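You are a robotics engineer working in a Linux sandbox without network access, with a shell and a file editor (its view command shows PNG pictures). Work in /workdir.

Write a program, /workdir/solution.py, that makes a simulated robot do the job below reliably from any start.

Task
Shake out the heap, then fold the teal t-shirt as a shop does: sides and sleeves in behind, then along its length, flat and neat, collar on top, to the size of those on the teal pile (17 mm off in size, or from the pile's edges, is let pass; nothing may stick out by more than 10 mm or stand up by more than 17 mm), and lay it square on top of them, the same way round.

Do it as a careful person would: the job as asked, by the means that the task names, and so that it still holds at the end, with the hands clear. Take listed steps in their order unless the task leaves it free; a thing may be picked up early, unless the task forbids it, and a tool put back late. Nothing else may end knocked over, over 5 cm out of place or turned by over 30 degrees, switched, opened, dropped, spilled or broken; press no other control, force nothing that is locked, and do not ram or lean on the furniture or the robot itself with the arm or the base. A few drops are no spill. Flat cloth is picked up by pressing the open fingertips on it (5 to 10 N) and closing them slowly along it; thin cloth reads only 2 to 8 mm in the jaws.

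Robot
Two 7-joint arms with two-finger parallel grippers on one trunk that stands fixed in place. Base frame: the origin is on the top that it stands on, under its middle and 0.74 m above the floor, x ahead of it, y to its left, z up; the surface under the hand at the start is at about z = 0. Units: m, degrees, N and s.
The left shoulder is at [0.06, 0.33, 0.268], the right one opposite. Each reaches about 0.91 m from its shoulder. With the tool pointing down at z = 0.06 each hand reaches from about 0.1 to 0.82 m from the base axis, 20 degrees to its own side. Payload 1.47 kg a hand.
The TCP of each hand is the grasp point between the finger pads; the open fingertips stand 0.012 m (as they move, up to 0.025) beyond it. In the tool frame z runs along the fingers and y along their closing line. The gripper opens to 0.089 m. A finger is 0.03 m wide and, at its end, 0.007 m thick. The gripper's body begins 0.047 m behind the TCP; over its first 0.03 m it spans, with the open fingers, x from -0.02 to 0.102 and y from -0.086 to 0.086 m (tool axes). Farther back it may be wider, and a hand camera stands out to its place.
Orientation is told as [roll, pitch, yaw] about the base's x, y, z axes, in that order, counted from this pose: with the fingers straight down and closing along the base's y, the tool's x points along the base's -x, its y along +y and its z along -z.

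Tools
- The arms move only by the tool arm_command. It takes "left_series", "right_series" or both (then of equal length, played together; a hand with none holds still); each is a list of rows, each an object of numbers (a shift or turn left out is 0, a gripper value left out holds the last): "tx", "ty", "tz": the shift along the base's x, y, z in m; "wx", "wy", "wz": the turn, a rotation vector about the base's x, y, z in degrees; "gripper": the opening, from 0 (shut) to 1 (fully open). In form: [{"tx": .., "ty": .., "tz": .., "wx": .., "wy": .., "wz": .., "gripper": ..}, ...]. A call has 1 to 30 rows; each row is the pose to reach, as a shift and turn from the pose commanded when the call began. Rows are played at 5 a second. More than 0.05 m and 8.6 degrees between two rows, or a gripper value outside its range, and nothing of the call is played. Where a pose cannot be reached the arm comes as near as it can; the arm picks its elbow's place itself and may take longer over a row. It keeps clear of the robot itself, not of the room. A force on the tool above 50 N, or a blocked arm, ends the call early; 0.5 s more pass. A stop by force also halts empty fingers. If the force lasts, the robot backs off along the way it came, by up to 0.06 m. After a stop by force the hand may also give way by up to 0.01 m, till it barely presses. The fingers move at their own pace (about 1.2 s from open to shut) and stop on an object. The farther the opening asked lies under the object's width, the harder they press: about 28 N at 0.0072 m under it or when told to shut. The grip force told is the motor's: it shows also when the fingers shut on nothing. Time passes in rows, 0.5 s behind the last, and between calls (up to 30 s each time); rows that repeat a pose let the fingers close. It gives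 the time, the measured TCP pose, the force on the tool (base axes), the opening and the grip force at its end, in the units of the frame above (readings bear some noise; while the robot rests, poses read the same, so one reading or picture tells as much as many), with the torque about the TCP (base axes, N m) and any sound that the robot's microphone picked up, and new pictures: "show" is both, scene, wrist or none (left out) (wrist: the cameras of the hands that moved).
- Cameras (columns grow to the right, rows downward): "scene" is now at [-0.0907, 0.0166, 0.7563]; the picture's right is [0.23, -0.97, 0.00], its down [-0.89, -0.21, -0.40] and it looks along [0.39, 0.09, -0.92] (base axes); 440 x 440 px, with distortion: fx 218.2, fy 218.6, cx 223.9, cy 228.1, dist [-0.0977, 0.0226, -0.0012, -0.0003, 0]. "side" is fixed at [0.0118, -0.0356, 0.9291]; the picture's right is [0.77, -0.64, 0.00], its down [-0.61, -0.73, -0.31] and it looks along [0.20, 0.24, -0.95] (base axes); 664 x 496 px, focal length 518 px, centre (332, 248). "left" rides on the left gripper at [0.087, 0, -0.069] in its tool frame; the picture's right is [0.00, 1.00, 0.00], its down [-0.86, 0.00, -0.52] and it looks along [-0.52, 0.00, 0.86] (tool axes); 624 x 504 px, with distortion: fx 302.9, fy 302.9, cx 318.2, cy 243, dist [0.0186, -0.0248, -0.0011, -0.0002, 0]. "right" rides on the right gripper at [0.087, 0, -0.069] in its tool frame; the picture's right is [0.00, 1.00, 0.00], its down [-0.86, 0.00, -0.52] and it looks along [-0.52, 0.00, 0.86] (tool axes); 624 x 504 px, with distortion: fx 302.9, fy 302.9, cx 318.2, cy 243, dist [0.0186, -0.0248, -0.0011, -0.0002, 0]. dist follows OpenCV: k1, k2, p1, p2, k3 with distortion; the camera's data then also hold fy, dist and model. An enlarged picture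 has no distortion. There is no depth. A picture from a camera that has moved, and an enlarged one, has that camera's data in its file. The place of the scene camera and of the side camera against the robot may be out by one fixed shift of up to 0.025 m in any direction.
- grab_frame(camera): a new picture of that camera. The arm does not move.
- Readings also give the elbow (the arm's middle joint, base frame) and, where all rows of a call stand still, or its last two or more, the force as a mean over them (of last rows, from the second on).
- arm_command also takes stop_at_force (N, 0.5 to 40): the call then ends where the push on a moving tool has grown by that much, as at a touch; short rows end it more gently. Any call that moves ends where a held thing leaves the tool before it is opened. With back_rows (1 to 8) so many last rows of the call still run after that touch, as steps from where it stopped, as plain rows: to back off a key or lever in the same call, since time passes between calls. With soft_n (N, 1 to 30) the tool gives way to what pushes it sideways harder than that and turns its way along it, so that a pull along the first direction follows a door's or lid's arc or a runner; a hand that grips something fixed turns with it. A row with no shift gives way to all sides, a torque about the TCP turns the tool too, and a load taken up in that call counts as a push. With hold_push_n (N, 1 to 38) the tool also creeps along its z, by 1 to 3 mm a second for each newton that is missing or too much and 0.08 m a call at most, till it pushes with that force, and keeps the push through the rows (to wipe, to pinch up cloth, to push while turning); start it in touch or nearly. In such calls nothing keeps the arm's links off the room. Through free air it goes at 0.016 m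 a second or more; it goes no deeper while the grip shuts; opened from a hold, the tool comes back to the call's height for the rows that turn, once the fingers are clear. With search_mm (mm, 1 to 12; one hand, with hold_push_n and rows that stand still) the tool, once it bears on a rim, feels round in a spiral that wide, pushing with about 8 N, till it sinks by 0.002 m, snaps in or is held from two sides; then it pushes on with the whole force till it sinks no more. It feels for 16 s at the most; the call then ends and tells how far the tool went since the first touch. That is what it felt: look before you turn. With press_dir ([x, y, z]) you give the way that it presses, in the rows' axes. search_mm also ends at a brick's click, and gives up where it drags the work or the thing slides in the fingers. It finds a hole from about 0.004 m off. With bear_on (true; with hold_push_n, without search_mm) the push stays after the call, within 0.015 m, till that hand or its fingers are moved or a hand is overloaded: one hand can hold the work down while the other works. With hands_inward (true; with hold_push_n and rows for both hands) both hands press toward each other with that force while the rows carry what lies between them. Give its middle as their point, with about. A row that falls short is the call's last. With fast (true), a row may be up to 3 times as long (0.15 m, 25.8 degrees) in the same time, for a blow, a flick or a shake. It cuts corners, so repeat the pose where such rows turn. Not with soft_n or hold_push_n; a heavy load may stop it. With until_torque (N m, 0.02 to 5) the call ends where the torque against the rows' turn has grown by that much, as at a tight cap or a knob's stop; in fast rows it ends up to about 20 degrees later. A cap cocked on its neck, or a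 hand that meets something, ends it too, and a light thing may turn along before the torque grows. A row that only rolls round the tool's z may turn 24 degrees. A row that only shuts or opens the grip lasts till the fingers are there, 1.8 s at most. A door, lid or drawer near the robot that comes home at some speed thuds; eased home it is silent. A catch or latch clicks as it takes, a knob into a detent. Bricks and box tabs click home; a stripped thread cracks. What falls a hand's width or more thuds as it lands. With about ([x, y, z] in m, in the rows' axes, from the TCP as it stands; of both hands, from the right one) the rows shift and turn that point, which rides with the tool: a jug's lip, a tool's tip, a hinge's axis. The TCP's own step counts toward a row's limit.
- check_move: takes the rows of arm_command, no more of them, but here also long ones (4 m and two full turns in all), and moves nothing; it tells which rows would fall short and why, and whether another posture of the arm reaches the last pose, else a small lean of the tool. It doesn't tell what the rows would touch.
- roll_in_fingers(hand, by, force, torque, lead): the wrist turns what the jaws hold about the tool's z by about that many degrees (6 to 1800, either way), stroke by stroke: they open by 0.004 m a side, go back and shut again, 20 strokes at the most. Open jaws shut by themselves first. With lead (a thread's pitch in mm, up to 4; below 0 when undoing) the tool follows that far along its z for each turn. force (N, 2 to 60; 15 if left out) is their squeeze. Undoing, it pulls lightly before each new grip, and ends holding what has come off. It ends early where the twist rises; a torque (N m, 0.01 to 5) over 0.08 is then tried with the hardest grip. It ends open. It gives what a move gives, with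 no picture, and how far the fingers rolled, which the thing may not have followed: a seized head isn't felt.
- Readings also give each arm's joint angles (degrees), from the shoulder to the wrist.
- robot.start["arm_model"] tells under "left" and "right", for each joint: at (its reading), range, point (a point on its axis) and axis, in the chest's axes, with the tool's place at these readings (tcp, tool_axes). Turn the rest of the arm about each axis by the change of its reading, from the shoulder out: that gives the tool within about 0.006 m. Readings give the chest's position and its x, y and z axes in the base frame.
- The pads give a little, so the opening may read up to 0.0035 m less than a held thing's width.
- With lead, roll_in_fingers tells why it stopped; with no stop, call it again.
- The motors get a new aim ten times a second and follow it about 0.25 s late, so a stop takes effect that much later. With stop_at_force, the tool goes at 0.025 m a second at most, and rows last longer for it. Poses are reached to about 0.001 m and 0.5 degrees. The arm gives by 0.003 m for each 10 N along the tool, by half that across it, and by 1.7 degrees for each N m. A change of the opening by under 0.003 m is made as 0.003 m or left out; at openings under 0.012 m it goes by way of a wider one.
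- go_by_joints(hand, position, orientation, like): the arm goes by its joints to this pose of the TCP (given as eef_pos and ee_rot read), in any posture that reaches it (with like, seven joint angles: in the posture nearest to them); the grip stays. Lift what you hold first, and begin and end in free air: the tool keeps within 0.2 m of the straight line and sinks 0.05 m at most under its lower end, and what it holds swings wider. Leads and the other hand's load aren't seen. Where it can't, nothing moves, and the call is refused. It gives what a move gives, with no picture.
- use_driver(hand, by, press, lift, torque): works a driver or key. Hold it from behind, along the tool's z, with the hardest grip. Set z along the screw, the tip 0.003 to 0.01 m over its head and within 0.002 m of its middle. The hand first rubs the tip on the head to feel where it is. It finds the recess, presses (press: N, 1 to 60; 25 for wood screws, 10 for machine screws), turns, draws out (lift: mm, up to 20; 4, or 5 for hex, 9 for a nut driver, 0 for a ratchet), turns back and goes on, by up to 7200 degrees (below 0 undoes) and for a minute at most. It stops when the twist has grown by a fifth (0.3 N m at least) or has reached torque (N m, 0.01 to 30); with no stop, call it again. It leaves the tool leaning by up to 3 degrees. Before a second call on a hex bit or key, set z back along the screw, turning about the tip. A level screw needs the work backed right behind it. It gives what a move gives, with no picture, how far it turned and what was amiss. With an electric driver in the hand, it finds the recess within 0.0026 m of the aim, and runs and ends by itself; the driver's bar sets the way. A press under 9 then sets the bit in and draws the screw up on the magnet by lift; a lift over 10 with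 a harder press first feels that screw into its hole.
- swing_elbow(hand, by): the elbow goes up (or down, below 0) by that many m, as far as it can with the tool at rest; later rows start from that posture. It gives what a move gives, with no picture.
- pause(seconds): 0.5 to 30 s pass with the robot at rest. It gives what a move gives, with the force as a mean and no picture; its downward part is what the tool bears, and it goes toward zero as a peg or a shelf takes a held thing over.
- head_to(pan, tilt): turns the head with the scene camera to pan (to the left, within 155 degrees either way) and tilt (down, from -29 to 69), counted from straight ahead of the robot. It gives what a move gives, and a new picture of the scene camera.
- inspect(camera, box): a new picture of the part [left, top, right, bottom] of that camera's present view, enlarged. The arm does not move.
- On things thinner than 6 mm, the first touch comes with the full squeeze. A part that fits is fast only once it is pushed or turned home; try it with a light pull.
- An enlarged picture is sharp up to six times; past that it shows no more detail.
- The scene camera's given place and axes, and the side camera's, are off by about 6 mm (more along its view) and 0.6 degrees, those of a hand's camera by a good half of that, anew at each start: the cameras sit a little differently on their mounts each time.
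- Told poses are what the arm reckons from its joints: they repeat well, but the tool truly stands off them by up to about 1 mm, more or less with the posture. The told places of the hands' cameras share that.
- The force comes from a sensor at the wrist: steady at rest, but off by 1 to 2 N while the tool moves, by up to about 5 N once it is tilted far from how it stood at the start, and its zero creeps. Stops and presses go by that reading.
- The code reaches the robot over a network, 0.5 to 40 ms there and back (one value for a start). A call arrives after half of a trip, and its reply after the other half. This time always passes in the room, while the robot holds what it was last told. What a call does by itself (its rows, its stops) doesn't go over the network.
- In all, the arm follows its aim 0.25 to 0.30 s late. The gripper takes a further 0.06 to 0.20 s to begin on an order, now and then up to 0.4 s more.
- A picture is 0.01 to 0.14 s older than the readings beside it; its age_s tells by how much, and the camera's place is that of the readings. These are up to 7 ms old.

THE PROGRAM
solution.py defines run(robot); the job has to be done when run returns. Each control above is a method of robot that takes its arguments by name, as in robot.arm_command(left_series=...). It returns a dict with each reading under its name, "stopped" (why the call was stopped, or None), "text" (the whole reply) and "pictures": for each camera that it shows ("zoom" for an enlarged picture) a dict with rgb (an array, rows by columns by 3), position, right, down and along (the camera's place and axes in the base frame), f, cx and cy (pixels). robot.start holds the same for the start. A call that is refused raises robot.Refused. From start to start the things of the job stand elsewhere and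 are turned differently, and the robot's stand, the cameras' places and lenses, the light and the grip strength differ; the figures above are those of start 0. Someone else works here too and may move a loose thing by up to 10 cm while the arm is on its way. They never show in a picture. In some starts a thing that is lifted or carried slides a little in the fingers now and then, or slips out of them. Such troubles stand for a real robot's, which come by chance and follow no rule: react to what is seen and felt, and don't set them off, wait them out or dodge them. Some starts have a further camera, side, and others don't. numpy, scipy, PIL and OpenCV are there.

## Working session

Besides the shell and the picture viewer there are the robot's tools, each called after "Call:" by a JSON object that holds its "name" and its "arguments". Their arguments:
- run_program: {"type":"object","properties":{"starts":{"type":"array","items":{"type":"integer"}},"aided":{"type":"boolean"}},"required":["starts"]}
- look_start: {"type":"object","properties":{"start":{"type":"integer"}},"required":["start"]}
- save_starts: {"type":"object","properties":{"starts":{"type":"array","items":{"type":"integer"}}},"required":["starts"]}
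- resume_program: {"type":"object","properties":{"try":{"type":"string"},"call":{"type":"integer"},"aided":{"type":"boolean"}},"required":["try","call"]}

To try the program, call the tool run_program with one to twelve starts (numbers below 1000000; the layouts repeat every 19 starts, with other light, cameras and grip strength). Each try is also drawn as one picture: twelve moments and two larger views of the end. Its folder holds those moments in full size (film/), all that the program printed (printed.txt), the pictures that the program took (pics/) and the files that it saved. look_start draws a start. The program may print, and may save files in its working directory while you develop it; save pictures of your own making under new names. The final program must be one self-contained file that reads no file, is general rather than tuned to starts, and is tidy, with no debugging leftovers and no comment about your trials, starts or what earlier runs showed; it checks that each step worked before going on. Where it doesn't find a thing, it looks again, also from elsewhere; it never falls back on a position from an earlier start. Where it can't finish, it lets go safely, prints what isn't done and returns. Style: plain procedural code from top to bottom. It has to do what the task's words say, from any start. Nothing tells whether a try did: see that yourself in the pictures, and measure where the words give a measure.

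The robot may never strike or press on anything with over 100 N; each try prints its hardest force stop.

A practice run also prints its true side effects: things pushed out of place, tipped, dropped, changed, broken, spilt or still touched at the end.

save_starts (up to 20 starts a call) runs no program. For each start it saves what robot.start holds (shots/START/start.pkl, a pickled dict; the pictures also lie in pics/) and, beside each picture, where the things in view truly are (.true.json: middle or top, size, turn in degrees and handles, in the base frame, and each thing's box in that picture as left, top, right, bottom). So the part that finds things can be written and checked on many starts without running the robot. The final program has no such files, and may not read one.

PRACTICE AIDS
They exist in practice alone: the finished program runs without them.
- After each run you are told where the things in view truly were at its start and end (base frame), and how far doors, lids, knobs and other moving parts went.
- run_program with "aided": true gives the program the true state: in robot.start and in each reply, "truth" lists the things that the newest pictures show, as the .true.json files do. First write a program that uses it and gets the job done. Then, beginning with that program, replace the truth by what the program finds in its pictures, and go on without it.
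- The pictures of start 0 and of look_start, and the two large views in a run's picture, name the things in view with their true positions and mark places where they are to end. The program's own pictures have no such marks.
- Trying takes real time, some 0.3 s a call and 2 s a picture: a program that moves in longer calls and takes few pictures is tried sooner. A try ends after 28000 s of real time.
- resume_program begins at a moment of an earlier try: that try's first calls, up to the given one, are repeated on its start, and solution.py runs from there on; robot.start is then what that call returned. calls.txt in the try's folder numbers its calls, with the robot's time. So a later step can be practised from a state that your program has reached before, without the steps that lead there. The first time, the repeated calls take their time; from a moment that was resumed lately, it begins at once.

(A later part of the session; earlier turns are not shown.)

```bash
cd /workdir && sed -n 830,1090p src/d_job.py
```

```text
    return places[best], headings[best], costs[best] + 0.8 * np.maximum(0.02 - rooms, 0)


def shove(robot, h, way, felt):
    """Follows a pushing way. Over so many of its first stances the hand goes slowly, and eases off where it meets more than a light thing."""
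    travel(robot, {h: raised(way[0], 0.11), OTHER[h]: resting(OTHER[h])}, FULL)
    S['seen'] = None
    glide(robot, {h: raised(way[0], 0.05)})
    forward, k = unit(angle(way[1, :2] - way[0, :2]) + way[:, 3] - way[0, 3]), 0
    for _ in range(4):
        try:
            past_slips(robot, *[{h: V, 'step': 0.02} for V in way[k:max(felt, k + 1)]], stop_at_force=10.0)
            past_slips(robot, *[{h: V} for V in way[max(felt, k + 1):]], step=0.03)
            break
        except Halt:
            if S['aim'][h][2] > way[0, 2] + 0.005:
                break
            way, k = raised(way, 0.0005), min(norm(way[:, :2] - S['aim'][h][:2]).argmin() + 1, len(way) - 1)
            glide(robot, {h: S['aim'][h] - np.r_[0.005 * forward[k], 0, 0, 0, 0]})
    clear = S['aim'][h] - np.r_[0.015 * forward[norm(way[:, :2] - S['aim'][h][:2]).argmin()], 0, 0, 0, 0]
    past_slips(robot, {h: clear}, {h: raised(clear, 0.11)})


def push_pile(robot, h, way):
    """Pushes the pile. With the shirt on top it goes briskly, or the shirt would creep."""
    S.setdefault('home', pile_pose())
    S['pushed'] = True
    shove(robot, h, way, 2 if S['piled'] else len(way))
    S['pile']['centre'] = S['aim'][h][:2] + 0.145 * normed(S['aim'][h][4:])


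def fetch_pile(robot):
    """Brings the pile within reach of both hands, if it is not."""
    _, o = see_shirt(robot, 'packet', z=0.012)
    fold, e, length, width = packet(o, S['e'])
    log('packet', round(length, 3), round(width, 3), 'fill', round(area(o) / length / width, 3), round(angle(e), 1))  #dbg
    if not -0.026 < length - S['pile']['length'] < 0.016 or not -0.026 < width - S['pile']['width'] < 0.022:
        raise Spoilt('the folded shirt is not of the pile\'s size')
    S['packet'], goals = (fold, e, length), None
    for _ in range(6):
        find_pile(robot, [S['pile']['centre']])
        if carrying_way(fold, e, length, S['pile']['centre'], S['pile']['up'])[0] > 0.004:
            return gauge_pile(robot)
        goals = goals or landings(fold, e, length)
        push_pile(robot, *next_push(*goals, fold + length / 2 * e))
    raise Halt('the pile does not come within reach')


def carry(robot):
    """Lifts the folded shirt by its fold and lays it on the pile, collar first, which turns it face up."""
    fold, e, length = S['packet']
    room, ways = carrying_way(fold, e, length, S['pile']['centre'], S['pile']['up'])
    log('carry', round(room, 3), {h: (np.round(V[0], 3).tolist(), np.round(V[-1], 3).tolist()) for h, V in ways.items()})  #dbg
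    if room < -0.003:
        raise Halt('the pile is out of reach')
    legs = [dict(zip(ways, pair)) for pair in zip(*ways.values())]
    pinch(robot, legs[0], {h: e for h in HANDS}, P['cgap'], push=P['cpush'], least=0.0045)
    S['piled'] = True
    glide(robot, *legs[1:-len(LAY)], step=0.035, turn=7.0)
    past_slips(robot, *legs[-len(LAY):-1], step=0.03)
    tell('down')  #dbg
    past_slips(robot, dict(legs[-2], gap=0.03, rows=4), dict(legs[-1], rows=3), {h: raised(V, HOVER) for h, V in legs[-1].items()})


def put_back(robot):
    """Pushes the pile back to where it lay, if it has been moved."""
    for pushes in range(6):
        if S['pushed']:
            size = find_pile(robot, [S['pile']['centre']])
            if S['piled'] and max(size[key] - S['pile'][key] for key in ('length', 'width')) > 0.025:
                raise Spoilt('the shirt has slid on the pile')
        log('astray', round(astray(*pile_pose()), 3), np.round(pile_pose()[0] - S.get('home', pile_pose())[0], 3), round(wrap(pile_pose()[1] - S.get('home', pile_pose())[1])))  #dbg
        if astray(*pile_pose()) < (0.036 if pushes < 3 else 0.044):
            return
        push_pile(robot, *next_push(*homes(0.01, 5.0), NOWHERE))
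    raise Halt('the pile is not back in its place')


def on_top(way):
    """The hand and its stances for following a way over the folded shirt, leaning as little as may be."""
    room, ways = share_out([way], spins=[(0.0, 90.0)], leans=STEADY_LEAN)
    if room < 0:
        raise Halt('the pile is out of reach')
    return next(iter(ways.items()))


def bumps(G, H, limit):
    """The places where cloth stands higher than a limit, the highest first."""
    H, spots = H.copy(), []
    while H.max() > limit and len(spots) < 9:
        spots.append(G[np.unravel_index(H.argmax(), H.shape)])
        H[norm(G - spots[-1]) < 0.04] = 0
    return np.array(spots)


def pat(robot, points, z, along):
    """Presses the cloth down at these places, as deep as takes a light push at the first."""
    h, spots = on_top(np.array([[*p, z, along, 0, 0] for p in points]))
    travel(robot, {h: raised(spots[0], 0.07), OTHER[h]: resting(OTHER[h])}, P['pat_gap'])
    S['seen'] = None
    press(robot, {h: spots[0]}, P['pat_push'], 2.5)
    spots[:, 2] = S['aim'][h][2]
    legs = [leg for V in spots for leg in ({h: raised(V, 0.065)}, {h: raised(V, 0.02)}, {h: V, 'rows': 2}, {h: raised(V, 0.065)})]
    past_slips(robot, *legs[3:])


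EDGES = np.array([180, 90, -90, 0])       # from the collar's direction: the fold, the two sides and the collar
RIM_UNSEEN = 0.012       # heights are not told this near to the cloth's outline


def beyond_pile(points):
    """How far places lie beyond each of the pile's four edges."""
    pile = S['pile']
    return (points - pile['centre']) @ unit(angle(pile['up']) + EDGES).T - np.array([pile[key] for key in ('length', 'width', 'width', 'length')]) / 2


def teal_on_pile(pics, G):
    """The outline of the pile and what lies on it."""
    found = patches(opened(np.all([sample(pic, tealness(pic), G, S['pile']['top'] + 0.02) > 0.06 for pic in pics], 0), 5), G)
    if not found:
        raise Spoilt('the pile is not where it lay')
    return found[0]


def see_laid(robot):
    """The outline of the shirt on the pile, how far each of its points lies beyond the pile's four edges, and its heights over the pile."""
    pile = S['pile']
    pics, G, H = relief(robot, pile['view'], pile['centre'], pile['top'], pile['top'] + 0.07, 'piled')
    o = teal_on_pile(pics, G)
    H = blur(H - pile['top'], 5) * ~grown(~filled(o, G), 25)
    outline(pics[0], G, H)  #dbg
    if np.sum(H > 0.016) < 15000:
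        raise Spoilt('the shirt does not lie on the pile')
    log('laid: over', np.round(beyond_pile(o).max(0), 3), 'top', round(H.max(), 3), S['last']['time'])  #dbg
    measure(robot)  #dbg
    return o, beyond_pile(o), G, H


def tuck(robot, o, over):
    """Pushes the cloth in where it hangs over. It springs back, so the shut fingers go well past the pile's edge."""
    worst, outs = over.max(1), unit(angle(S['pile']['up']) + EDGES[over.argmax(1)])
    for _ in range(3):
        k = worst.argmax()
        if worst[k] < 0.007:
            break
        spot = o[k] + ((o[norm(o - o[k]) < 0.035].mean(0) - o[k]) @ left_of(outs[k])) * left_of(outs[k])
        h, way = on_top(np.array([[*(spot + far * outs[k]), S['pile']['top'] + 0.016, angle(outs[k]) + 90, 0, 0] for far in (0.03, -min(2.0 * worst[k], 0.035))]))
        log('tuck', h, round(worst[k], 3), np.round(way[1], 3).tolist())  #dbg
        travel(robot, {h: raised(way[0], 0.07), OTHER[h]: resting(OTHER[h])}, 0.006)
        past_slips(robot, {h: way[0]}, {h: way[1], 'step': 0.012}, {h: way[1], 'rows': 2}, {h: way[0], 'step': 0.025}, {h: raised(way[0], 0.07)})
        worst[norm(o - o[k]) < 0.06] = 0


def neaten(robot):
    """Pushes in what hangs over the pile, except for the collar, and pats the shirt flat; then makes sure that it lies square."""
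    pats = tucks = 0
    o, over, G, H = see_laid(robot)
    loose = (over.max(0) > 0.006) & (EDGES != 0)
    while over.max() < 0.035:
        if tucks < 2 and (over * loose).max() > 0.009:
            tuck(robot, o, over * loose)
            tucks += 1
        elif pats < 3 and H.max() > (0.042 if pats else 0.038):
            pat(robot, bumps(G, H, 0.036), S['pile']['top'] + 0.02, angle(S['pile']['up']))
            pats += 1
        else:
            break
        o, over, G, H = see_laid(robot)
    short = -beyond_pile(G[H > 0.008]).max(0) - RIM_UNSEEN
    log('short', np.round(short, 3))  #dbg
    if over.max() > 0.016 or short.max() > 0.019 or H.max() > 0.048:
        raise Spoilt('the shirt does not lie square and flat on the pile')


def take_off(robot):
    """Takes what lies on the pile back to the work place."""
    pile = S['pile']
    pics, G, H = relief(robot, viewpoint(ring(pile['centre'], 0.16), 0.4, sway=0.035), pile['centre'], 0.0, pile['top'] + 0.1, 'piled')
    cloth = (blur(H - pile['top'], 5) > 0.012) & ~grown(~filled(teal_on_pile(pics, G), G), 41)
    if cloth.sum() > 1500:
        spot = G[np.unravel_index(blur(cloth, 20).argmax(), cloth.shape)]
        h, way = on_top(np.array([[*spot, pile['top'] + 0.018, angle(pile['up']), 0, 0]]))
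        pinch(robot, {h: way[0]}, {h: normed(pile['centre'] - spot)}, 0.04, push=6.0)
        lay_aside(robot, h)
    S['piled'], S['pushed'] = False, True


def make_room(robot):
    """Undoes what an earlier attempt has done to the pile, and chooses the work place."""
    if S['piled']:
        take_off(robot)
    put_back(robot)
    S['place'] = work_place()


def holds(h):
    return opening(h) > 0.001 and S['last'][h + '_grasp_force'] > 10


def let_go(robot):
    """Sets down what the hands hold, opens them and takes them to rest. Tells whether the shirt had been lifted."""
    take_reading(S['last'], HANDS)
    aloft = [h for h in HANDS if holds(h) and S['aim'][h][2] > 0.12]
    for attempt in range(5):
        try:
            if aloft and attempt == 0:
                lay_aside(robot, aloft[0])
            if aloft and attempt == 1:
                past_slips(robot, {h: raised(S['aim'][h], 0.1 - S['aim'][h][2]) for h in aloft})
            grip(robot, HANDS, 0.04)
            past_slips(robot, {h: raised(V, np.clip(0.12 - V[2], 0.004, 0.07)) for h, V in S['aim'].items()})
            travel(robot, {h: resting(h) for h in HANDS}, FULL)
            break
        except (Halt, robot.Refused):
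            take_reading(S['last'], HANDS)
    S['seen'] = None
    return bool(aloft)


STEPS = (survey, make_room, spread, lay_by_hem, check_open, fold_first_side, fold_second_side, fold_length, fetch_pile, carry, neaten, put_back)
SETBACKS = 16


def work(robot):
    S.clear()
    S.update(aim={}, model=robot.start['arm_model'], chest=robot.start['chest position'], edges=[], seen=None, drift=dict.fromkeys(HANDS, 0.0),
             fit=dict.fromkeys(HANDS, 0.0), mount={}, likely=[], pile={}, piled=False, pushed=False)
    take_reading(robot.start, HANDS)
    halts, unreadable = (Halt, robot.Refused), (ValueError, IndexError, cv2.error)
    k, failed = 0, []
    while k < len(STEPS) and len(failed) < P.get('tries', SETBACKS) and failed[-3:] != [put_back] * 3:
        try:
            log('==', STEPS[k].__name__, S['last']['time'])  #dbg
            trouble(robot, STEPS[k], len(failed))  #dbg
            STEPS[k](robot)
            k += 1
        except (Spoilt, *halts, *unreadable) as why:
            log('!!', type(why).__name__, str(why)[:80], traceback.format_exc() * isinstance(why, unreadable))  #dbg
            print(f'{STEPS[k].__name__}: {why}')
            failed.append(STEPS[k])
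            stuck = failed[-3:] == [STEPS[k]] * 3 and STEPS[k] is not put_back
            if let_go(robot) or stuck or not isinstance(why, halts):
                k = min(k, STEPS.index(make_room))
            elif STEPS[k] is carry:
                k += 1 if S['piled'] else -1
    if k < len(STEPS):
        print('Not done:', ', '.join(step.__name__.replace('_', ' ') for step in STEPS[k:]))
        try:
            if 'home' in S and STEPS[k] is not put_back:
                put_back(robot)
        except (Spoilt, *halts, *unreadable):
            print('The pile is not back in its place.')
    let_go(robot)
    measure(robot, True)  #dbg
```

```bash
cd /workdir && for s in 81 82 92; do echo "--- $s"; grep -n -A14 '^== put_back' runs/038_start$s/log.txt | cut -c1-220 | head -20; ls runs/038_start$s/ | tr '\n' ' ' | cut -c1-900; echo; done
```

```text
--- 81
156:== put_back 305.1
157-astray 0.427 [ 0.365 -0.22 ] -14
158-push left room 0.053 risk 0.0128 via [0.353 0.323] -59 fingers [ 0.096 -0.051] [155.  14.] 305.1
159-    truth {'centre': [0.331, 0.336, 0.054], 'corners': [[0.197, 0.339, 0.055], [0.383, 0.187, 0.048], [0.473, 0.311, 0.049], [0.312, 0.462, 0.066]], 'top_z': 0.075, 'lies_open': 0.3, 'neck': [0.423, 0.239, 0.041]}
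160-    truth pile [0.339, 0.321, 0.031] -136.0
161-pile {'centre': [0.344, 0.324], 'up': [0.736, -0.677], 'length': 0.255, 'width': 0.188} -42.6
162-!! Spoilt the shirt has slid on the pile 
163-== make_room 325.4
164-    truth {'centre': [0.331, 0.336, 0.054], 'corners': [[0.197, 0.339, 0.055], [0.383, 0.187, 0.048], [0.473, 0.311, 0.049], [0.312, 0.462, 0.066]], 'top_z': 0.075, 'lies_open': 0.3, 'neck': [0.423, 0.239, 0.041]}
165-    truth pile [0.339, 0.321, 0.031] -136.0
166-    truth {'centre': [0.331, 0.336, 0.054], 'corners': [[0.197, 0.339, 0.055], [0.383, 0.187, 0.048], [0.473, 0.311, 0.049], [0.312, 0.462, 0.066]], 'top_z': 0.075, 'lies_open': 0.3, 'neck': [0.423, 0.239, 0.041]}
167-    truth pile [0.339, 0.321, 0.031] -136.0
168-relief piled median 0.062 p95 0.069 p99.5 0.072
169-   press {'l': (7.7, 0.0495)}
170-   press {'l': (6.1, 0.0504)}
calls.txt film film.png log.txt m01_search.png m02_rpile.png m03_heap.png m04_dragged.png m05_hang.png m06_first.png m07_open.png m08_side.png m09_side.png m10_side.png m11_packet.png m12_search.png m13_search.png m14_search.png m15_rpile.png m16_rpiled.png m17_rpiled.png m18_rpiled.png m19_search.png m20_search.png m21_search.png m22_heap.png m23_hang.png m24_turned.png m25_first.png m26_heap.png m27_hang.png m28_turned.png m29_first.png m30_first.png m31_heap.png m32_hang.png m33_turned.png m34_first.png pics printed.txt solution.py 

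--- 82
140:== put_back 252.0
141-astray 0.422 [ 0.341 -0.248] -6
142-push left room 0.008 risk 0.0077  [0.106 0.555] 2 fingers [ 0.095 -0.051] [155.  21.] 252.0
143-    truth {'centre': [0.097, 0.515, 0.054], 'corners': [[-0.035, 0.507, 0.063], [0.103, 0.389, 0.062], [0.247, 0.545, 0.049], [0.118, 0.661, 0.04]], 'top_z': 0.081, 'lies_open': 0.3, 'neck': [0.193, 0.598, 0.042]}
144-    truth pile [0.112, 0.523, 0.03] -44.0
145-pile {'centre': [0.107, 0.528], 'up': [0.636, 0.771], 'length': 0.263, 'width': 0.193} 50.5
146-!! Spoilt the shirt has slid on the pile 
147-== make_room 276.6
148-    truth {'centre': [0.097, 0.515, 0.055], 'corners': [[-0.035, 0.507, 0.063], [0.103, 0.389, 0.061], [0.247, 0.546, 0.049], [0.118, 0.662, 0.041]], 'top_z': 0.081, 'lies_open': 0.3, 'neck': [0.193, 0.599, 0.043]}
149-    truth pile [0.112, 0.523, 0.031] -44.0
150-      elbow left 279.2 [0.08  0.099 0.117] [0.123 0.116 0.111]
151-      elbow left 281.3 [0.007 0.023 0.04 ] [0.09  0.087 0.086]
152-    truth {'centre': [0.097, 0.515, 0.055], 'corners': [[-0.034, 0.507, 0.063], [0.103, 0.389, 0.061], [0.247, 0.546, 0.049], [0.118, 0.662, 0.042]], 'top_z': 0.08, 'lies_open': 0.3, 'neck': [0.193, 0.599, 0.043]}
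153-    truth pile [0.112, 0.524, 0.031] -43.0
154-relief piled median 0.063 p95 0.073 p99.5 0.087
calls.txt film film.png log.txt m01_search.png m02_rpile.png m03_heap.png m04_dragged.png m05_hang.png m06_first.png m07_first.png m08_open.png m09_side.png m10_side.png m11_side.png m12_packet.png m13_search.png m14_search.png m15_rpile.png m16_rpiled.png m17_rpiled.png m18_search.png m19_search.png m20_search.png m21_search.png m22_search.png m23_search.png m24_search.png m25_search.png m26_search.png m27_heap.png m28_first.png m29_heap.png m30_hang.png m31_turned.png m32_first.png m33_first.png pics printed.txt solution.py 

--- 92
154:== put_back 314.7
155-astray 0.391 [ 0.313 -0.224] -47
156-push left room 0.025 risk 0.0054  [0.105 0.547] 32 fingers [ 0.083 -0.061] [135.  20.] 314.7
157-      elbow left 329.9 [0.078 0.116 0.152] [0.149 0.133 0.127]
158-      elbow left 331.3 [0.004 0.028 0.055] [0.149 0.133 0.127]
159-      elbow left 332.6 [0.091 0.129 0.175] [0.111 0.097 0.073]
160-      elbow left 333.8 [0.011 0.043 0.082] [0.082 0.076 0.061]
161-    truth {'centre': [0.089, 0.538, 0.054], 'corners': [[-0.043, 0.544, 0.054], [0.064, 0.411, 0.066], [0.24, 0.548, 0.046], [0.133, 0.679, 0.045]], 'top_z': 0.072, 'lies_open': 0.29, 'neck': [0.196, 0.614, 0.04]}
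162-    truth pile [0.104, 0.542, 0.031] -55.0
163-clutter 63 [0.25 0.71] [0.31 0.81]
164-pile {'centre': [0.101, 0.547], 'up': [0.792, 0.611], 'length': 0.256, 'width': 0.185} 37.7
165-!! Spoilt the shirt has slid on the pile 
166-== make_room 342.2
167-    truth {'centre': [0.089, 0.538, 0.054], 'corners': [[-0.043, 0.544, 0.054], [0.064, 0.411, 0.066], [0.24, 0.548, 0.046], [0.133, 0.679, 0.045]], 'top_z': 0.072, 'lies_open': 0.29, 'neck': [0.196, 0.614, 0.04]}
168-    truth pile [0.104, 0.542, 0.031] -55.0
calls.txt film film.png log.txt m01_search.png m02_rpile.png m03_heap.png m04_dragged.png m05_hang.png m06_turned.png m07_first.png m08_first.png m09_open.png m10_side.png m11_side.png m12_packet.png m13_search.png m14_search.png m15_rpile.png m16_rpiled.png m17_rpiled.png m18_search.png m19_search.png m20_heap.png m21_hang.png m22_turned.png m23_turned.png m24_first.png m25_heap.png m26_hang.png m27_turned.png m28_first.png m29_first.png m30_heap.png m31_hang.png m32_turned.png m33_first.png pics printed.txt solution.py 
```

```bash
cd /workdir && cat src/x_debug.py; cat dev/sheet.py
```

```text
import time, traceback


def log(*a):
    with open('log.txt', 'a') as f:
        print(*a, file=f)


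def remark(r):
    keys = ('time', 'left_', 'right_', 'chest', 'head pan', 'pictures')
    x = ' / '.join(l for l in r['text'].split('\n') if not l.startswith(keys) and 'joints allow' not in l and 'so far' not in l)
    if x:
        log('   >>', r['time'], x[:300], [(r[h + '_elbow'], r[h + '_eef_pos']) for h in HANDS] if r['stopped'] else '')


def tell(tag, hands=HANDS):
    r = S['last']
    log(tag, 't', r['time'], *[
        f"| {h[0]} {np.round(r[h+'_eef_pos'],3).tolist()} F{r[h+'_wrist_force'][2]} gap {r[h+'_finger_gap']} q{[int(a) for a in r[h+'_joint angles']]}" for h in hands])


def truth(r):
    for t in r.get('truth', []) or []:
        if t['name'].startswith('folded') and t['centre'][2] > 0.02:
            log('    truth pile', t['centre'], t['yaw'])
            S.setdefault('T', {})['pile'] = t
        if t['name'] == 'teal t-shirt':
            S.setdefault('T', {})['tee'] = t
            log('    truth', {k: v for k, v in t.items() if k not in ('name', 'box', 'own_corners')})


def save(name, im):
    S['n'] = S.get('n', 0) + 1
    cv2.imwrite('m%02d_%s.png' % (S['n'], name), np.clip(im, 0, 255).astype('u1'))


def upright(im):
    return np.ascontiguousarray(np.swapaxes(im, 0, 1)[::-1, ::-1])


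def keep(name, pic, o, z):
    G = grid(middle(o), 0.15, 0.001) if name == 'packet' else grid(middle(o), 0.3, 0.002)
    save(name, upright(sample(pic, pic['rgb'], G, z)[..., ::-1]))


def keep_relief(name, pics, G, H, low):
    rgb = sample(pics[0], pics[0]['rgb'], G, low + 0.02)
    col = cv2.applyColorMap(np.clip((H - low) / 0.05 * 255, 0, 255).astype('u1'), cv2.COLORMAP_JET)
    found = patches(sample(pics[0], tealness(pics[0]), G, low + 0.015) > 0.06, G)
    if found:
        inside = filled(found[0], G)
        col[~inside] //= 4
        core = ~grown(~inside, 21)
        log('relief', name, 'median %.3f p95 %.3f p99.5 %.3f' % tuple(np.percentile(H[core] - low, [50, 95, 99.5])))
    if name != 'piled':
        save('r' + name, np.hstack([upright(rgb[..., ::-1])[20:-20, 20:-20], upright(col)[20:-20, 20:-20]]))


def outline(pic, G, H):
    p = S['pile']
    a = np.arange(-0.16, 0.1601, 0.001)
    Q = p['centre'] - a[:, None, None] * p['up'] - a[None, :, None] * left_of(p['up'])
    M = ((Q - G[0, 0]) / 0.001).astype('f4')
    rgb = np.ascontiguousarray(sample(pic, pic['rgb'], Q, p['top'] + 0.02)[..., ::-1].clip(0, 255).astype('u1'))
    col = cv2.applyColorMap(np.clip((H - 0.006) / 0.05 * 255, 0, 255).astype('u1'), cv2.COLORMAP_JET)
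    col = cv2.remap(col, M[..., 0], M[..., 1], cv2.INTER_LINEAR)
    box = np.array([[x * p['width'] / 2, y * p['length'] / 2] for x, y in ((1, 1), (1, -1), (-1, -1), (-1, 1))])
    for im in (rgb, col):
        cv2.polylines(im, [np.round(160 - 1000 * box).astype('i4')], True, (0, 0, 255), 1)
    save('rpiled', np.hstack([rgb, col[:, 40:-40]]))


def measure(robot, final=False):
    """Logs the true place of the shirt against the true pile."""
    if 'truth' not in robot.start or not S['piled']:
        return
    T = S.setdefault('T', {})
    if final:
        truth(robot.head_to(pan=float(angle(S['pile']['centre'] - S['head'][:2])), tilt=60.0))
    if 'pile' in T and 'tee' in T:
        c, a = np.array(T['pile']['centre'][:2]), T['pile']['yaw'] + 90.0
        F = np.c_[unit(a), unit(a + 90)]
        log('TRUE', 'final' * final, 'mid', np.round(1000 * (np.array(T['tee']['centre'][:2]) - c) @ F), np.round(1000 * (np.array(T['tee']['corners'])[:, :2] - c) @ F).astype(int).tolist(),
            'top', T['tee']['top_z'], 'pile seen off', np.round(1000 * (S['pile']['centre'] - c) @ F), round(wrap(angle(S['pile']['up']) - a), 1))


def closeup(robot, h, name):
    pic = robot.grab_frame(camera=h)['pictures'][h]
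    save(name, pic['rgb'][60:440, 60:560, ::-1])


STARTS = {0: 0.3728, 1: 0.3552, 2: 0.3408, 3: 0.3995, 4: 0.3771, 5: 0.3693, 6: 0.4629, 7: 0.3525, 8: 0.3837, 9: 0.3892, 10: 0.3426, 11: 0.3935, 12: 0.3476, 13: 0.4137, 14: 0.477, 15: 0.4228, 16: 0.4168, 17: 0.3526, 18: 0.3707}


def which(robot):
    x = robot.start['left_eef_pos'][0]
    return min(STARTS, key=lambda k: abs(STARTS[k] - x))


def run(robot):
    try:
        vary(which(robot))
        work(robot)
        tell('end')
    except Exception:
        log(traceback.format_exc())
import sys,glob,cv2,numpy as np,re
run,starts,pat,H=sys.argv[1],sys.argv[2].split(','),sys.argv[3],int(sys.argv[4])
per=int(sys.argv[5]) if len(sys.argv)>5 else 1
rows=[]
for s in starts:
    fs=[f for f in sorted(glob.glob(f'/workdir/runs/{run}_start{s}/m*.png')) if re.search(pat,f.split('/')[-1][4:-4])]
    ims=[]
    for f in fs:
        im=cv2.imread(f); im=cv2.resize(im,(im.shape[1]*H//im.shape[0],H),interpolation=cv2.INTER_AREA)
        im=np.clip(im*min(2.0,125/np.median(im.max(2))),0,255).astype('u1')
        cv2.putText(im,s+' '+f.split('/')[-1][4:-4],(2,12),0,.45,(0,0,255),1); ims.append(im)
    rows.append(np.hstack(ims) if ims else np.zeros((H,10,3),'u1'))
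W=max(r.shape[1] for r in rows); rows=[np.pad(r,((0,0),(0,W-r.shape[1]),(0,0))) for r in rows]
while len(rows)%per: rows.append(rows[0]*0)
cv2.imwrite('/tmp/a.png',np.vstack([np.hstack(rows[i:i+per]) for i in range(0,len(rows),per)]))
```

```bash
cd /workdir && python3 dev/mont.py 330 3 runs/038_start81/m18_rpiled.png runs/038_start82/m17_rpiled.png runs/038_start92/m17_rpiled.png runs/038_start81/m19_search.png runs/038_start82/m18_search.png runs/038_start92/m18_search.png; ls runs/038_start82/pics | tail -50 | tr '\n' ' '; cat dev/mont.py
```

```text
111_left.json 111_left.png 113_left.json 113_left.png 131_left.json 131_left.png 133_left.json 133_left.png 143_left.json 143_left.png 145_left.json 145_left.png 154_left.json 154_left.png 159_left.json 159_left.png 162_left.json 162_left.png 179_left.json 179_left.png 189_left.json 189_left.png 198_left.json 198_left.png 207_left.json 207_left.png 214_left.json 214_left.png 220_left.json 220_left.png 231_left.json 231_left.png 239_left.json 239_left.png 244_right.json 244_right.png 257_left.json 257_left.png 262_right.json 262_right.png 273_scene.json 273_scene.png 274_zoom.json 274_zoom.png 278_right.json 278_right.png 295_left.json 295_left.png 297_left.json 297_left.png import sys,cv2,numpy as np,glob
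# usage: mont.py height cols files...
H=int(sys.argv[1]);C=int(sys.argv[2]);fs=sys.argv[3:]
ims=[]
for f in fs:
    x=cv2.imread(f); x=cv2.resize(x,(int(x.shape[1]*H/x.shape[0]),H),interpolation=cv2.INTER_AREA)
    t=f.split('/'); cv2.putText(x,(t[1][-9:]+' ' if len(t)>2 else '')+t[-1][:-4],(3,14),0,.5,(0,0,255),1); ims.append(x)
rows=[np.hstack(ims[i:i+C]) for i in range(0,len(ims),C)]
W=max(r.shape[1] for r in rows)
cv2.imwrite('/tmp/a.png',np.vstack([np.pad(r,((0,0),(0,W-r.shape[1]),(0,0))) for r in rows]))
```

View /tmp/a.png

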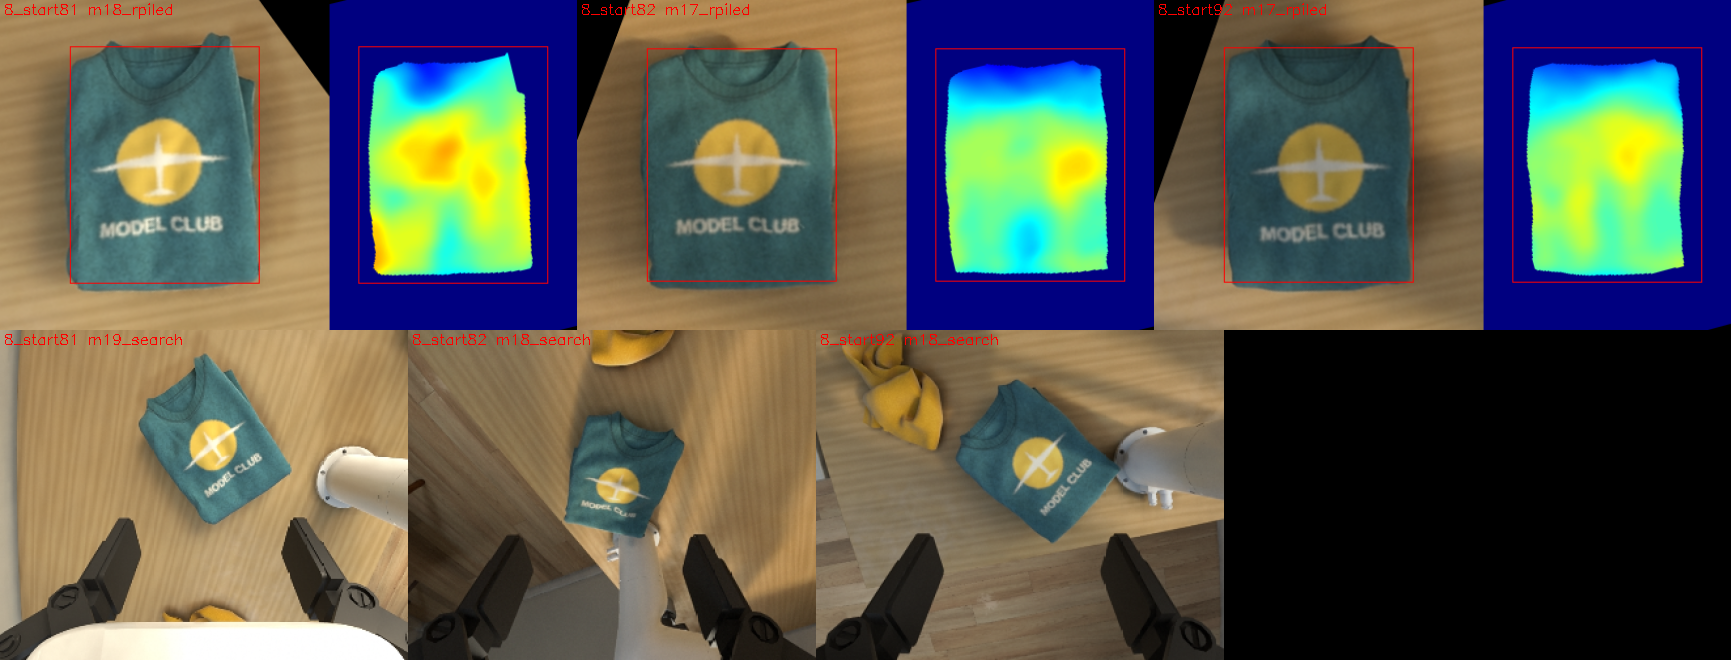

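```bash
cd /workdir && grep -v 'truth\|elbow\|press' runs/038_start78/log.txt | cut -c1-170 | head -70; python3 dev/sheet.py 038 78 'heap|dragged|hang|turned|first|open' 260 1; python3 - <<'E'
import cv2,numpy as np
im=cv2.imread('/tmp/a.png'); W=im.shape[1]; n=W//260; per=(n+1)//2
im=np.pad(im,((0,0),(0,per*2*260-W),(0,0)))
cv2.imwrite('/tmp/a.png',np.vstack([im[:,:per*260],im[:,per*260:]]))
E
```

```text
== survey 0.0
   mount left [-2.  0.  3.] 0.39
   mount right [ 3.  -3.   1.5] 0.34
   edge 45 1.07 0.29 0.003
   edge 135 0.42 0.25 0.022
   edge -135 0.34 0.29 0.024
   edge -45 0.4 -0.1 0.012
clutter 16 [-0.03 -0.15] [ 5.55111512e-16 -1.20000000e-01]
clutter 32 [-0.15 -0.17] [-0.02 -0.06]
shirt [array([ 0.25, -0.1 ]), array([0.5 , 0.31])] [np.True_, np.False_]
   mount left [-2.   0.   2.6] 0.81
clutter 48 [-0.13 -0.17] [-0.07 -0.1 ]
pile {'centre': [0.221, -0.098], 'up': [-0.865, 0.501], 'length': 0.226, 'width': 0.181} 149.9
relief pile median 0.034 p95 0.041 p99.5 0.042
gauged {'centre': [0.221, -0.098], 'up': [-0.866, 0.5], 'length': 0.23, 'width': 0.184, 'top': 0.034} 150.0
== make_room 20.0
astray 0.0 [0. 0.] 0
work place [0.52 0.14] -10 -0.099
== spread 20.0
   mount left [-2.5  0.   2.7] 0.9
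misfit 0.115 160
both ends: room 0.025 {'left': [0.37, 0.3, 0.0, -7.7, 0.0, 0.0], 'right': [0.58, 0.25, 0.0, 99.52, -8.27, 49.31]}
pinched t 36.9 | l [0.376, 0.304, 0.029] F7.2 gap 0.004 q[33, -3, -30, 160, -3, 22, 0] | r [0.582, 0.244, 0.029] F4.0 gap 0.0032 q[23, 70, 29, 61, 32, 36, -94]
stretch 0.22 1.8
lettering 0.77
change hands: room 0.016 ('left', 'right') {'left': [0.66, 0.08, 0.01, -22.82, 0.0, -0.0], 'right': [0.26, 0.08, 0.01, 64.13, 0.0, 0.0]} 49.2
   mount right [ 3.  -2.9  1. ] 0.54
   mount right [ 4.6 -2.5  1. ] 0.68
both ends: room 0.025 {'right': [0.65, 0.08, 0.0, -10.55, 19.66, -3.66], 'left': [0.28, 0.08, 0.0, 12.8, 0.0, 0.0]}
pinched t 78.0 | r [0.66, 0.082, 0.022] F0.4 gap 0.0 q[48, 58, -16, 68, -2, 40, 53] | l [0.282, 0.074, 0.028] F7.0 gap 0.0036 q[25, 1, 23, 156, -1, 22, 62]
pinched t 86.4 | r [0.656, 0.082, 0.022] F1.5 gap 0.0032 q[48, 58, -16, 69, -2, 40, 53]
stretch 0.216 2.8
laid t 98.8 | l [0.665, 0.327, 0.031] F0.4 gap 0.0036 q[11, 40, -13, 94, 11, 46, -95] | r [0.592, -0.086, 0.03] F-0.4 gap 0.0032 q[43, 39, -21, 99, 19, 45, 79]
== lay_by_hem 101.0
   mount right [ 0.7 -2.   1. ] 1.0
hem 0.283 [[0.432, 0.188], [0.458, -0.094]] area 0.0644
!! Spoilt the hem does not lie open 
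== make_room 110.7
astray 0.0 [0. 0.] 0
work place [0.52 0.14] -10 -0.099
== spread 110.7
   mount left [-3.2  0.   2.6] 1.12
misfit 0.067 -130
both ends: room 0.025 {'right': [0.43, 0.17, 0.0, -17.0, 0.0, 0.0], 'left': [0.67, 0.34, 0.0, 61.19, 0.0, 0.0]}
pinched t 127.8 | r [0.429, 0.168, 0.027] F4.7 gap 0.0032 q[61, 43, -10, 89, 9, 48, 65] | l [0.668, 0.335, 0.026] F5.5 gap 0.0044 q[14, 42, -18, 93, 17, 47, 50]
stretch 0.196 2.8
lettering 0.06
laid t 142.6 | l [0.661, 0.307, 0.031] F1.1 gap 0.0044 q[1, 39, 0, 94, 0, 45, 103] | r [0.595, -0.064, 0.031] F0.1 gap 0.0004 q[36, 39, -11, 95, 10, 46, -8]
== lay_by_hem 143.9
hem 0.309 [[0.408, 0.298], [0.352, -0.006]] area 0.0844
hem room 0.025 {'left': [0.418, 0.276, 0.002, 79.563, 0.0, 0.0], 'right': [0.37, 0.011, 0.002, 79.563, 0.0, 0.0]}
pinched t 154.7 | l [0.419, 0.276, 0.029] F5.0 gap 0.0036 q[-11, 4, 19, 151, -3, 23, 91] | r [0.371, 0.013, 0.026] F4.8 gap 0.0023 q[53, 19, -5, 130, 3, 30, -34]
laid t 163.9 | l [0.348, 0.315, 0.031] F1.9 gap 0.0036 q[-9, -8, 13, 165, 4, 22, 80] | r [0.298, 0.034, 0.031] F0.5 gap 0.0023 q[63, 14, -5, 136, 2, 29, -24]
== check_open 166.4
open -13 [0.337 0.191] width 0.391 lengths [0.271 0.278] 0.315 sleeves [ 0.221 -0.198] area 0.1084
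!! Spoilt the shirt does not lie open 
== make_room 177.3
astray 0.0 [0. 0.] 0
work place [0.52 0.14] -10 -0.099
== spread 177.3
misfit 0.024 80
both ends: room 0.025 {'left': [0.66, 0.27, 0.0, 26.55, 0.0, 0.0], 'right': [0.29, 0.03, 0.0, 37.49, 0.0, 0.0]}
pinched t 192.8 | l [0.662, 0.267, 0.028] F4.4 gap 0.0032 q[8, 40, -3, 94, 2, 45, 31] | r [0.287, 0.029, 0.026] F4.6 gap 0.004 q[75, 14, -16, 138, 8, 28, 14]
stretch 0.27 2.3
lettering 0.03
laid t 208.5 | l [0.675, 0.381, 0.032] F0.4 gap 0.0027 q[3, 42, -10, 90, 9, 48, 63] | r [0.582, -0.139, 0.029] F0.2 gap 0.0036 q[38, 33, -19, 107, 16, 41, -75]
== lay_by_hem 209.8
hem 0.226 [[0.404, 0.244], [0.33, 0.03]] area 0.0863
!! Spoilt the hem does not lie open 
== make_room 220.8
```

View /tmp/a.png

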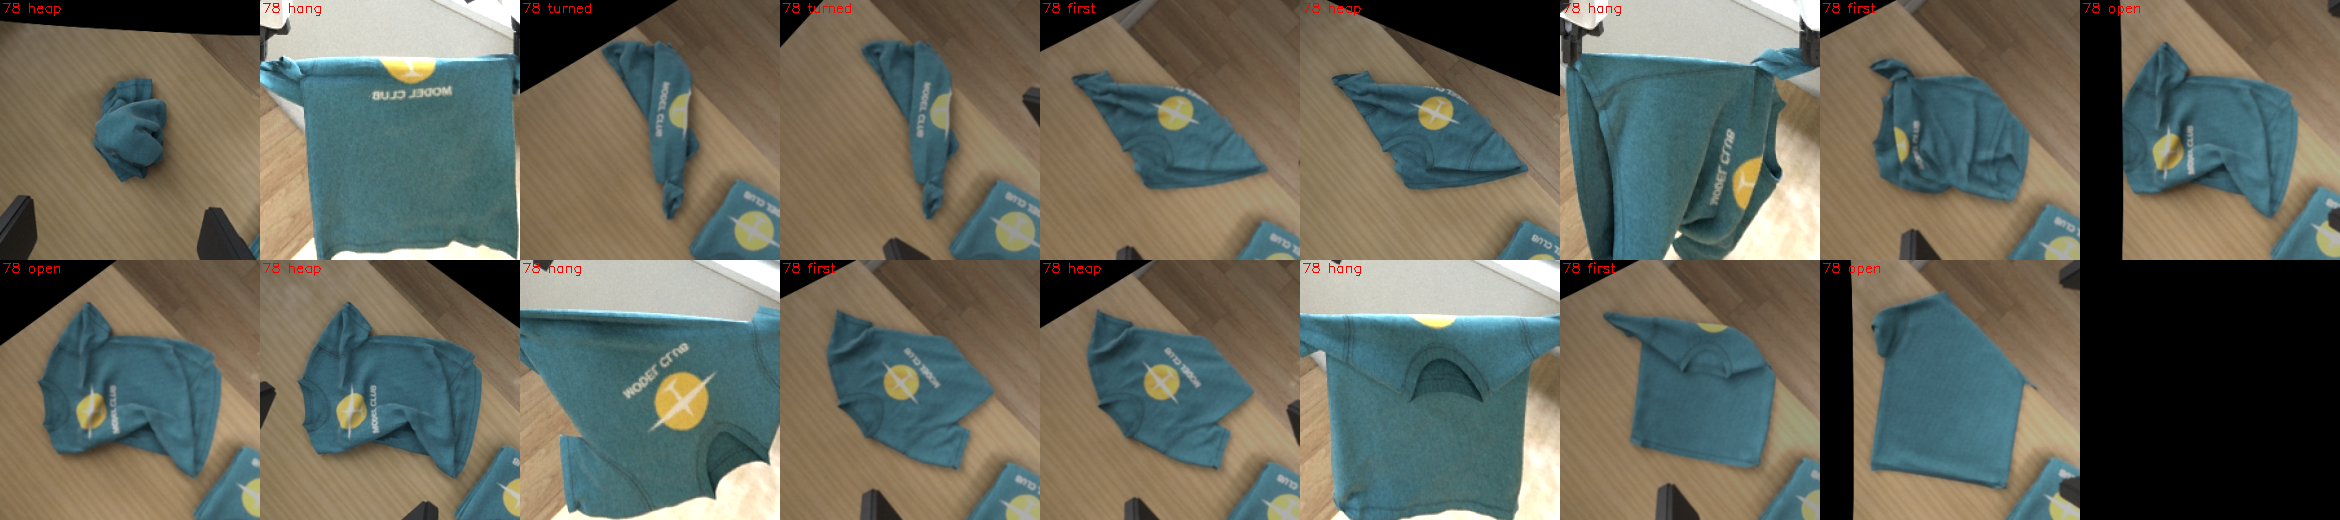

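```bash
cd /workdir && cat src/c_see.py; ls runs/038_start78/pics | head -14 | tr '\n' ' '
```

```text
# ---------------------------------------------------------------- pictures
def project(pic, P):
    d = np.asarray(P, float) - pic['position']
    z = d @ pic['along']
    x, y = d @ pic['right'] / np.maximum(z, 1e-3), d @ pic['down'] / np.maximum(z, 1e-3)
    r2 = x * x + y * y
    if pic.get('dist') is not None:
        k1, k2, p1, p2, k3 = pic['dist']
        s = 1 + k1 * r2 + k2 * r2 ** 2 + k3 * r2 ** 3
        x, y = x * s + 2 * p1 * x * y + p2 * (r2 + 2 * x * x), y * s + p1 * (r2 + 2 * y * y) + 2 * p2 * x * y
    uv = np.stack([pic['f'] * x + pic['cx'], pic.get('fy', pic['f']) * y + pic['cy']], -1)
    return np.where(((z < 0.01) | (r2 > 2.6))[..., None], -1e4, uv)


def grid(centre, half, cell):
    """Places on a square of the table, with x along the columns and y along the rows."""
    a = np.arange(-half, half + cell / 2, cell)
    return np.stack(np.meshgrid(centre[0] + a, centre[1] + a), -1)


def sample(pic, image, G, z=0.0):
    """What an image of this picture shows at places of a grid, at height z."""
    uv = project(pic, np.dstack([G, np.broadcast_to(z, G.shape[:2])])).astype(np.float32)
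    return cv2.remap(image.astype(np.float32), uv[..., 0], uv[..., 1], cv2.INTER_LINEAR)


def blur(image, sigma):
    return cv2.GaussianBlur(image.astype(np.float32), (0, 0), sigma)


def opened(mask, size):
    return cv2.morphologyEx(mask.astype(np.uint8), cv2.MORPH_OPEN, np.ones((size, size), np.uint8)) > 0


def grown(mask, size):
    return cv2.dilate(mask.astype(np.uint8), np.ones((size, size), np.uint8)) > 0


def tealness(pic):
    r, g, b = blur(pic['rgb'], 0.8).transpose(2, 0, 1)
    return (np.minimum(g, 1.25 * b) - r) / (g + r + 20)


def shading(pic, fine, coarse):
    light = np.log(pic['rgb'].mean(2) + 5)
    return blur(light, fine) - blur(light, coarse)


def past_fingers(pic):
    """The part of a hand camera's picture that its open fingers leave free."""
    v, u = np.indices(pic['rgb'].shape[:2])
    return clear_of_fingers((u - pic['cx']) / pic['f'], (v - pic['cy']) / pic['f']) > 0


def patches(mask, G, least=0.004):
    """Outlines of the patches in a mask that cover at least that area, the largest first."""
    cell = G[0, 1, 0] - G[0, 0, 0]
    found = cv2.findContours(mask.astype(np.uint8), cv2.RETR_EXTERNAL, cv2.CHAIN_APPROX_NONE)[0]
    found = sorted((c for c in found if cv2.contourArea(c) * cell ** 2 >= least), key=cv2.contourArea, reverse=True)
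    return [G[c[:, 0, 1], c[:, 0, 0]] for c in found]


def filled(o, G):
    cells = np.round((o - G[0, 0]) / (G[0, 1, 0] - G[0, 0, 0])).astype(np.int32)
    return cv2.fillPoly(np.zeros(G.shape[:2], np.uint8), [cells], 1) > 0


def area(o):
    return cv2.contourArea(o.astype(np.float32))


def depth_in(o, p):
    return cv2.pointPolygonTest(o.astype(np.float32), (float(p[0]), float(p[1])), True)


def extent(o, p, u, half=0.008):
    """How far an outline reaches from p along u, within a narrow lane."""
    lane = np.abs((o - p) @ left_of(u)) < half
    if not lane.any():
        raise Spoilt('the cloth does not lie as it should')
    far = (o[lane] - p) @ u
    return float(np.median(far[far > far.max() - 0.02]))


def straightest(points, guess, span, both=True, cell=0.001):
    """The direction near a guess along which the points (and, with both, across which) line up best."""
    def sharpness(a):
        bins = [np.bincount(((c - c.min()) / cell).astype(int) + 8, minlength=1) for c in (points @ unit(a + 90), points @ unit(a))]
        return sum(np.sum(np.convolve(b, np.hanning(11)) ** 2) for b in bins[:1 + both])
    return max(guess + np.arange(-span, span + 0.1, 0.5), key=sharpness)


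def heights(pics, G, low, high):
    """Height of the surface over a grid, from two pictures of a hand camera."""
    grains = [shading(pic, 0.8, 3) for pic in pics]
    levels = np.arange(low, high, 0.0015)
    scores = []
    for z in levels:
        a, b = (sample(pic, grain, G, z) for pic, grain in zip(pics, grains))
        scores.append(blur(a * b, 5) / np.sqrt(blur(a * a, 5) * blur(b * b, 5) + 1e-12))
    return cv2.medianBlur(levels[np.argmax(scores, 0)].astype(np.float32), 5)


MOUNT_SHIFTS = np.array(list(itertools.product(range(-9, 10), range(-7, 8), range(-12, 18)))) / 1000


def note_mount(h, pic):
    """Scores the shifts of a hand camera on its mount by how well they fit the edges of the open fingers in a picture."""
    p, R = measured(h)
    k = np.linspace(0, 1, 12)[:, None]
    edges = np.vstack([[-0.011, 0, 0.012] + k * [0.022, 0, 0], [0.015, 0, 0.006] - k * [0, 0, 0.028]])
    rim = np.vstack([edges + [0, side * opening(h) / 2, 0] for side in (1, -1)])
    light = blur(np.log(pic['rgb'].mean(2) + 10), 1.0)
    slope = np.clip(np.roll(light, -2, 1) - np.roll(light, 2, 1), -0.5, 0.5)
    uv = project(pic, p + (rim - MOUNT_SHIFTS[:, None]) @ R.T).astype(np.float32)
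    S['fit'][h] += (cv2.remap(slope, uv[..., 0], uv[..., 1], cv2.INTER_LINEAR) * -np.sign(rim[:, 1])).mean(1)
    weights = np.maximum(S['fit'][h] - 0.9 * S['fit'][h].max(), 0) + 1e-12
    S['mount'][h] = weights @ MOUNT_SHIFTS / weights.sum()
    log('   mount', h, np.round(S['mount'][h] * 1000, 1), round(S['fit'][h].max(), 2)) if S['fit'][h].max() < 1.2 else 0  #dbg


# ---------------------------------------------------------------- the table
ROOM = grid([0.4, 0.2], 0.95, 0.01)


def past_robot(pic):
    """The part of a picture that the arms and the mast leave free."""
    chains = [(np.array([[0, 0, 0], [-0.02, 0, 0.68]]), 0.045)]
    for h in HANDS:
        tcp, _, joints, _ = forward(h, S['last'][h + '_joint angles'])
        chains.append((np.vstack([np.r_[BASE[h], 0], joints[1:], tcp]), 0.095))
    free = np.ones(pic['rgb'].shape[:2], np.uint8)
    for chain, radius in chains:
        for p in np.linspace(chain[:-1], chain[1:], 12).reshape(-1, 3):
            u, v = project(pic, p)
            depth = (p - pic['position']) @ pic['along']
            if u > -1e3 and depth > 0.3:
                cv2.circle(free, (int(u), int(v)), int(pic['f'] * radius / depth), 0, -1)
    return free > 0


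def top_view(pic, usable):
    """A picture laid on the table's plane: what it sees, its warmth, its greenness and its teal."""
    r, g, b = np.log(blur(pic['rgb'], 1.0) + 3).transpose(2, 0, 1)
    return dict(seen=sample(pic, usable, ROOM) > 0.99, warm=sample(pic, r - b, ROOM),
                green=sample(pic, blur(g - 0.6 * r - 0.4 * b, 1.5), ROOM), teal=sample(pic, tealness(pic), ROOM) > 0.06)


def edge_lengths(view, normal):
    """For each offset along a normal, the length of line at which the table's colour gives way to another."""
    def at(name, k):
        return cv2.warpAffine(view[name].astype(np.float32), np.c_[np.eye(2), -k * normal], view[name].shape[::-1])
    usable = (at('plain', -1.5) > 0.99) & (at('plain', 1.5) > 0.99) & (at('warm', -1.5) > view['wood'] - 0.15)
    step = sum(np.clip((at(name, -1.5) - at(name, 1.5))[usable] / size, -1, 1) for name, size in (('warm', 0.2), ('green', 0.04)))
    return np.bincount(np.round(ROOM[usable] @ normal / 0.01).astype(int) + 200, step, 400) * 0.005


def table_edges(head_views, hand_views, near):
    """The table's edges as (outward normal, offset, wall). A wall is the one at the table's 'back' or one at an 'end'."""
    views = []
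    for view in head_views + hand_views:
        plain = view['seen'] & ~grown(view['teal'], 5)
        close = plain & (norm(ROOM - near) < 0.45)
        if close.sum() > 200:
            wood = np.percentile(view['warm'][close], 70)
            views.append(dict(view, wood=wood, plain=plain & ~grown(view['warm'] > wood + 0.4, 5), rough=any(view is v for v in head_views)))
    def lengths(a):
        return sum(np.convolve(edge_lengths(v, unit(a)), [0.1, 0.25, 0.3, 0.25, 0.1] if v['rough'] else [1.0], 'same') for v in views)
    def strength(a):
        return sum(lengths(a + turn).max() ** 2 for turn in (0, 90, 180, 270))
    along = max(np.arange(0.0, 90.0, 2.0), key=strength)
    along = max(along + np.arange(-1.5, 1.6, 0.5), key=strength)
    lines = []
    for a in along + np.array([0, 90, 180, 270]):
        found = lengths(a)
        found[:int(max(p @ unit(a) for p in (near, *BASE.values())) / 0.01) + 208] = 0
        k = np.argmax(found * np.linspace(1.6, 0.4, 400))
        if found[k] > 0.04:
            lines.append((unit(a), (k - 200) * 0.01))
    over = np.array([ROOM @ normal - offset for normal, offset in lines])
    edges = []
    for i, (normal, offset) in enumerate(lines):
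        beyond = (over[i] > 0.03) & (over[i] < 0.25) & (np.delete(over, i, 0) < -0.05).all(0)
        before = (over < -0.03).all(0) & (over[i] > -0.25)
        drops = [np.median(tones[before & v['plain']], 0) - tones[beyond & v['plain']]
                 for v in views if (before & v['plain']).any() for tones in [np.dstack([v['warm'] - 4.5 * v['green'], v['green']])]]
        if sum(map(len, drops)) > 50:
            (greyer, redder), (all_greyer, _) = np.percentile(np.concatenate(drops), [50, 20], axis=0)
            log('   edge', int(angle(normal)), round(offset, 2), round(greyer, 2), round(redder, 3))  #dbg
            if greyer > 0.11 or redder > 0.012:
                edges.append((normal, offset, bool(greyer > 0.11 and all_greyer > 0.04)))
    backs = [wall and any(not w and n @ normal < -0.9 and o + offset < 1.0 for n, o, w in edges) for normal, offset, wall in edges]
    return [(normal, offset, wall and ('back' if back or not any(backs) else 'end')) for (normal, offset, wall), back in zip(edges, backs)]


# ---------------------------------------------------------------- the shirt in a picture
def body_frame(o, e):
    """Middle of the hem, direction to the collar and the body's width, from an outline and a rough direction."""
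    for _ in range(2):
        s = o @ e - np.percentile(o @ e, 5)
        sides = o[(s > 0.035) & (s < 0.19)]
        if len(sides) < 20:
            raise Spoilt('the shirt does not lie open')
        e = unit(straightest(sides, angle(e), 20, both=False))
    t = sides @ left_of(e)
    mid = (t.max() + t.min()) / 2
    low, high = np.median(t[t < mid]), np.median(t[t > mid])
    centre = (sides @ e).mean() * e + (low + high) / 2 * left_of(e)
    return centre - extent(o, centre, -e, 0.07) * e, e, high - low


def print_mask(teal, red, inside):
    return ~grown(~inside, 5) & (teal < 0.55 * np.median(teal[inside])) & (red > 1.2 * np.median(red[inside]))


def printed(pic, o, z):
    """Outlines of the print within a piece of teal cloth, the largest first."""
    G = grid(middle(o), np.ptp(o, axis=0).max() / 2 + 0.01, 0.001)
    return patches(print_mask(sample(pic, tealness(pic), G, z), sample(pic, pic['rgb'][..., 0], G, z), filled(o, G)), G, 1e-5)


def print_pose(pic, o, z):
    """Middle of the printed disc and the direction across the wings in it, if they show."""
    marks = printed(pic, o, z)
    if not marks or not 0.004 < area(marks[0]) < 0.011:
        return None
    G = grid(middle(marks[0]), 0.09, 0.001)
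    emblem = filled(marks[0], G)
    disc = cv2.morphologyEx(emblem.astype(np.uint8), cv2.MORPH_OPEN, cv2.getStructuringElement(cv2.MORPH_ELLIPSE, (51, 51))) > 0
    wings = G[emblem & ~grown(disc, 11)]
    if not disc.any() or len(wings) < 30:
        return None
    return G[disc].mean(0), np.linalg.svd(wings - wings.mean(0), full_matrices=False)[2][1]
000_left.json 000_left.png 000_right.json 000_right.png 000_scene.json 000_scene.png 000_side.json 000_side.png 001_scene.json 001_scene.png 002_scene.json 002_scene.png 008_left.json 008_left.png 
```

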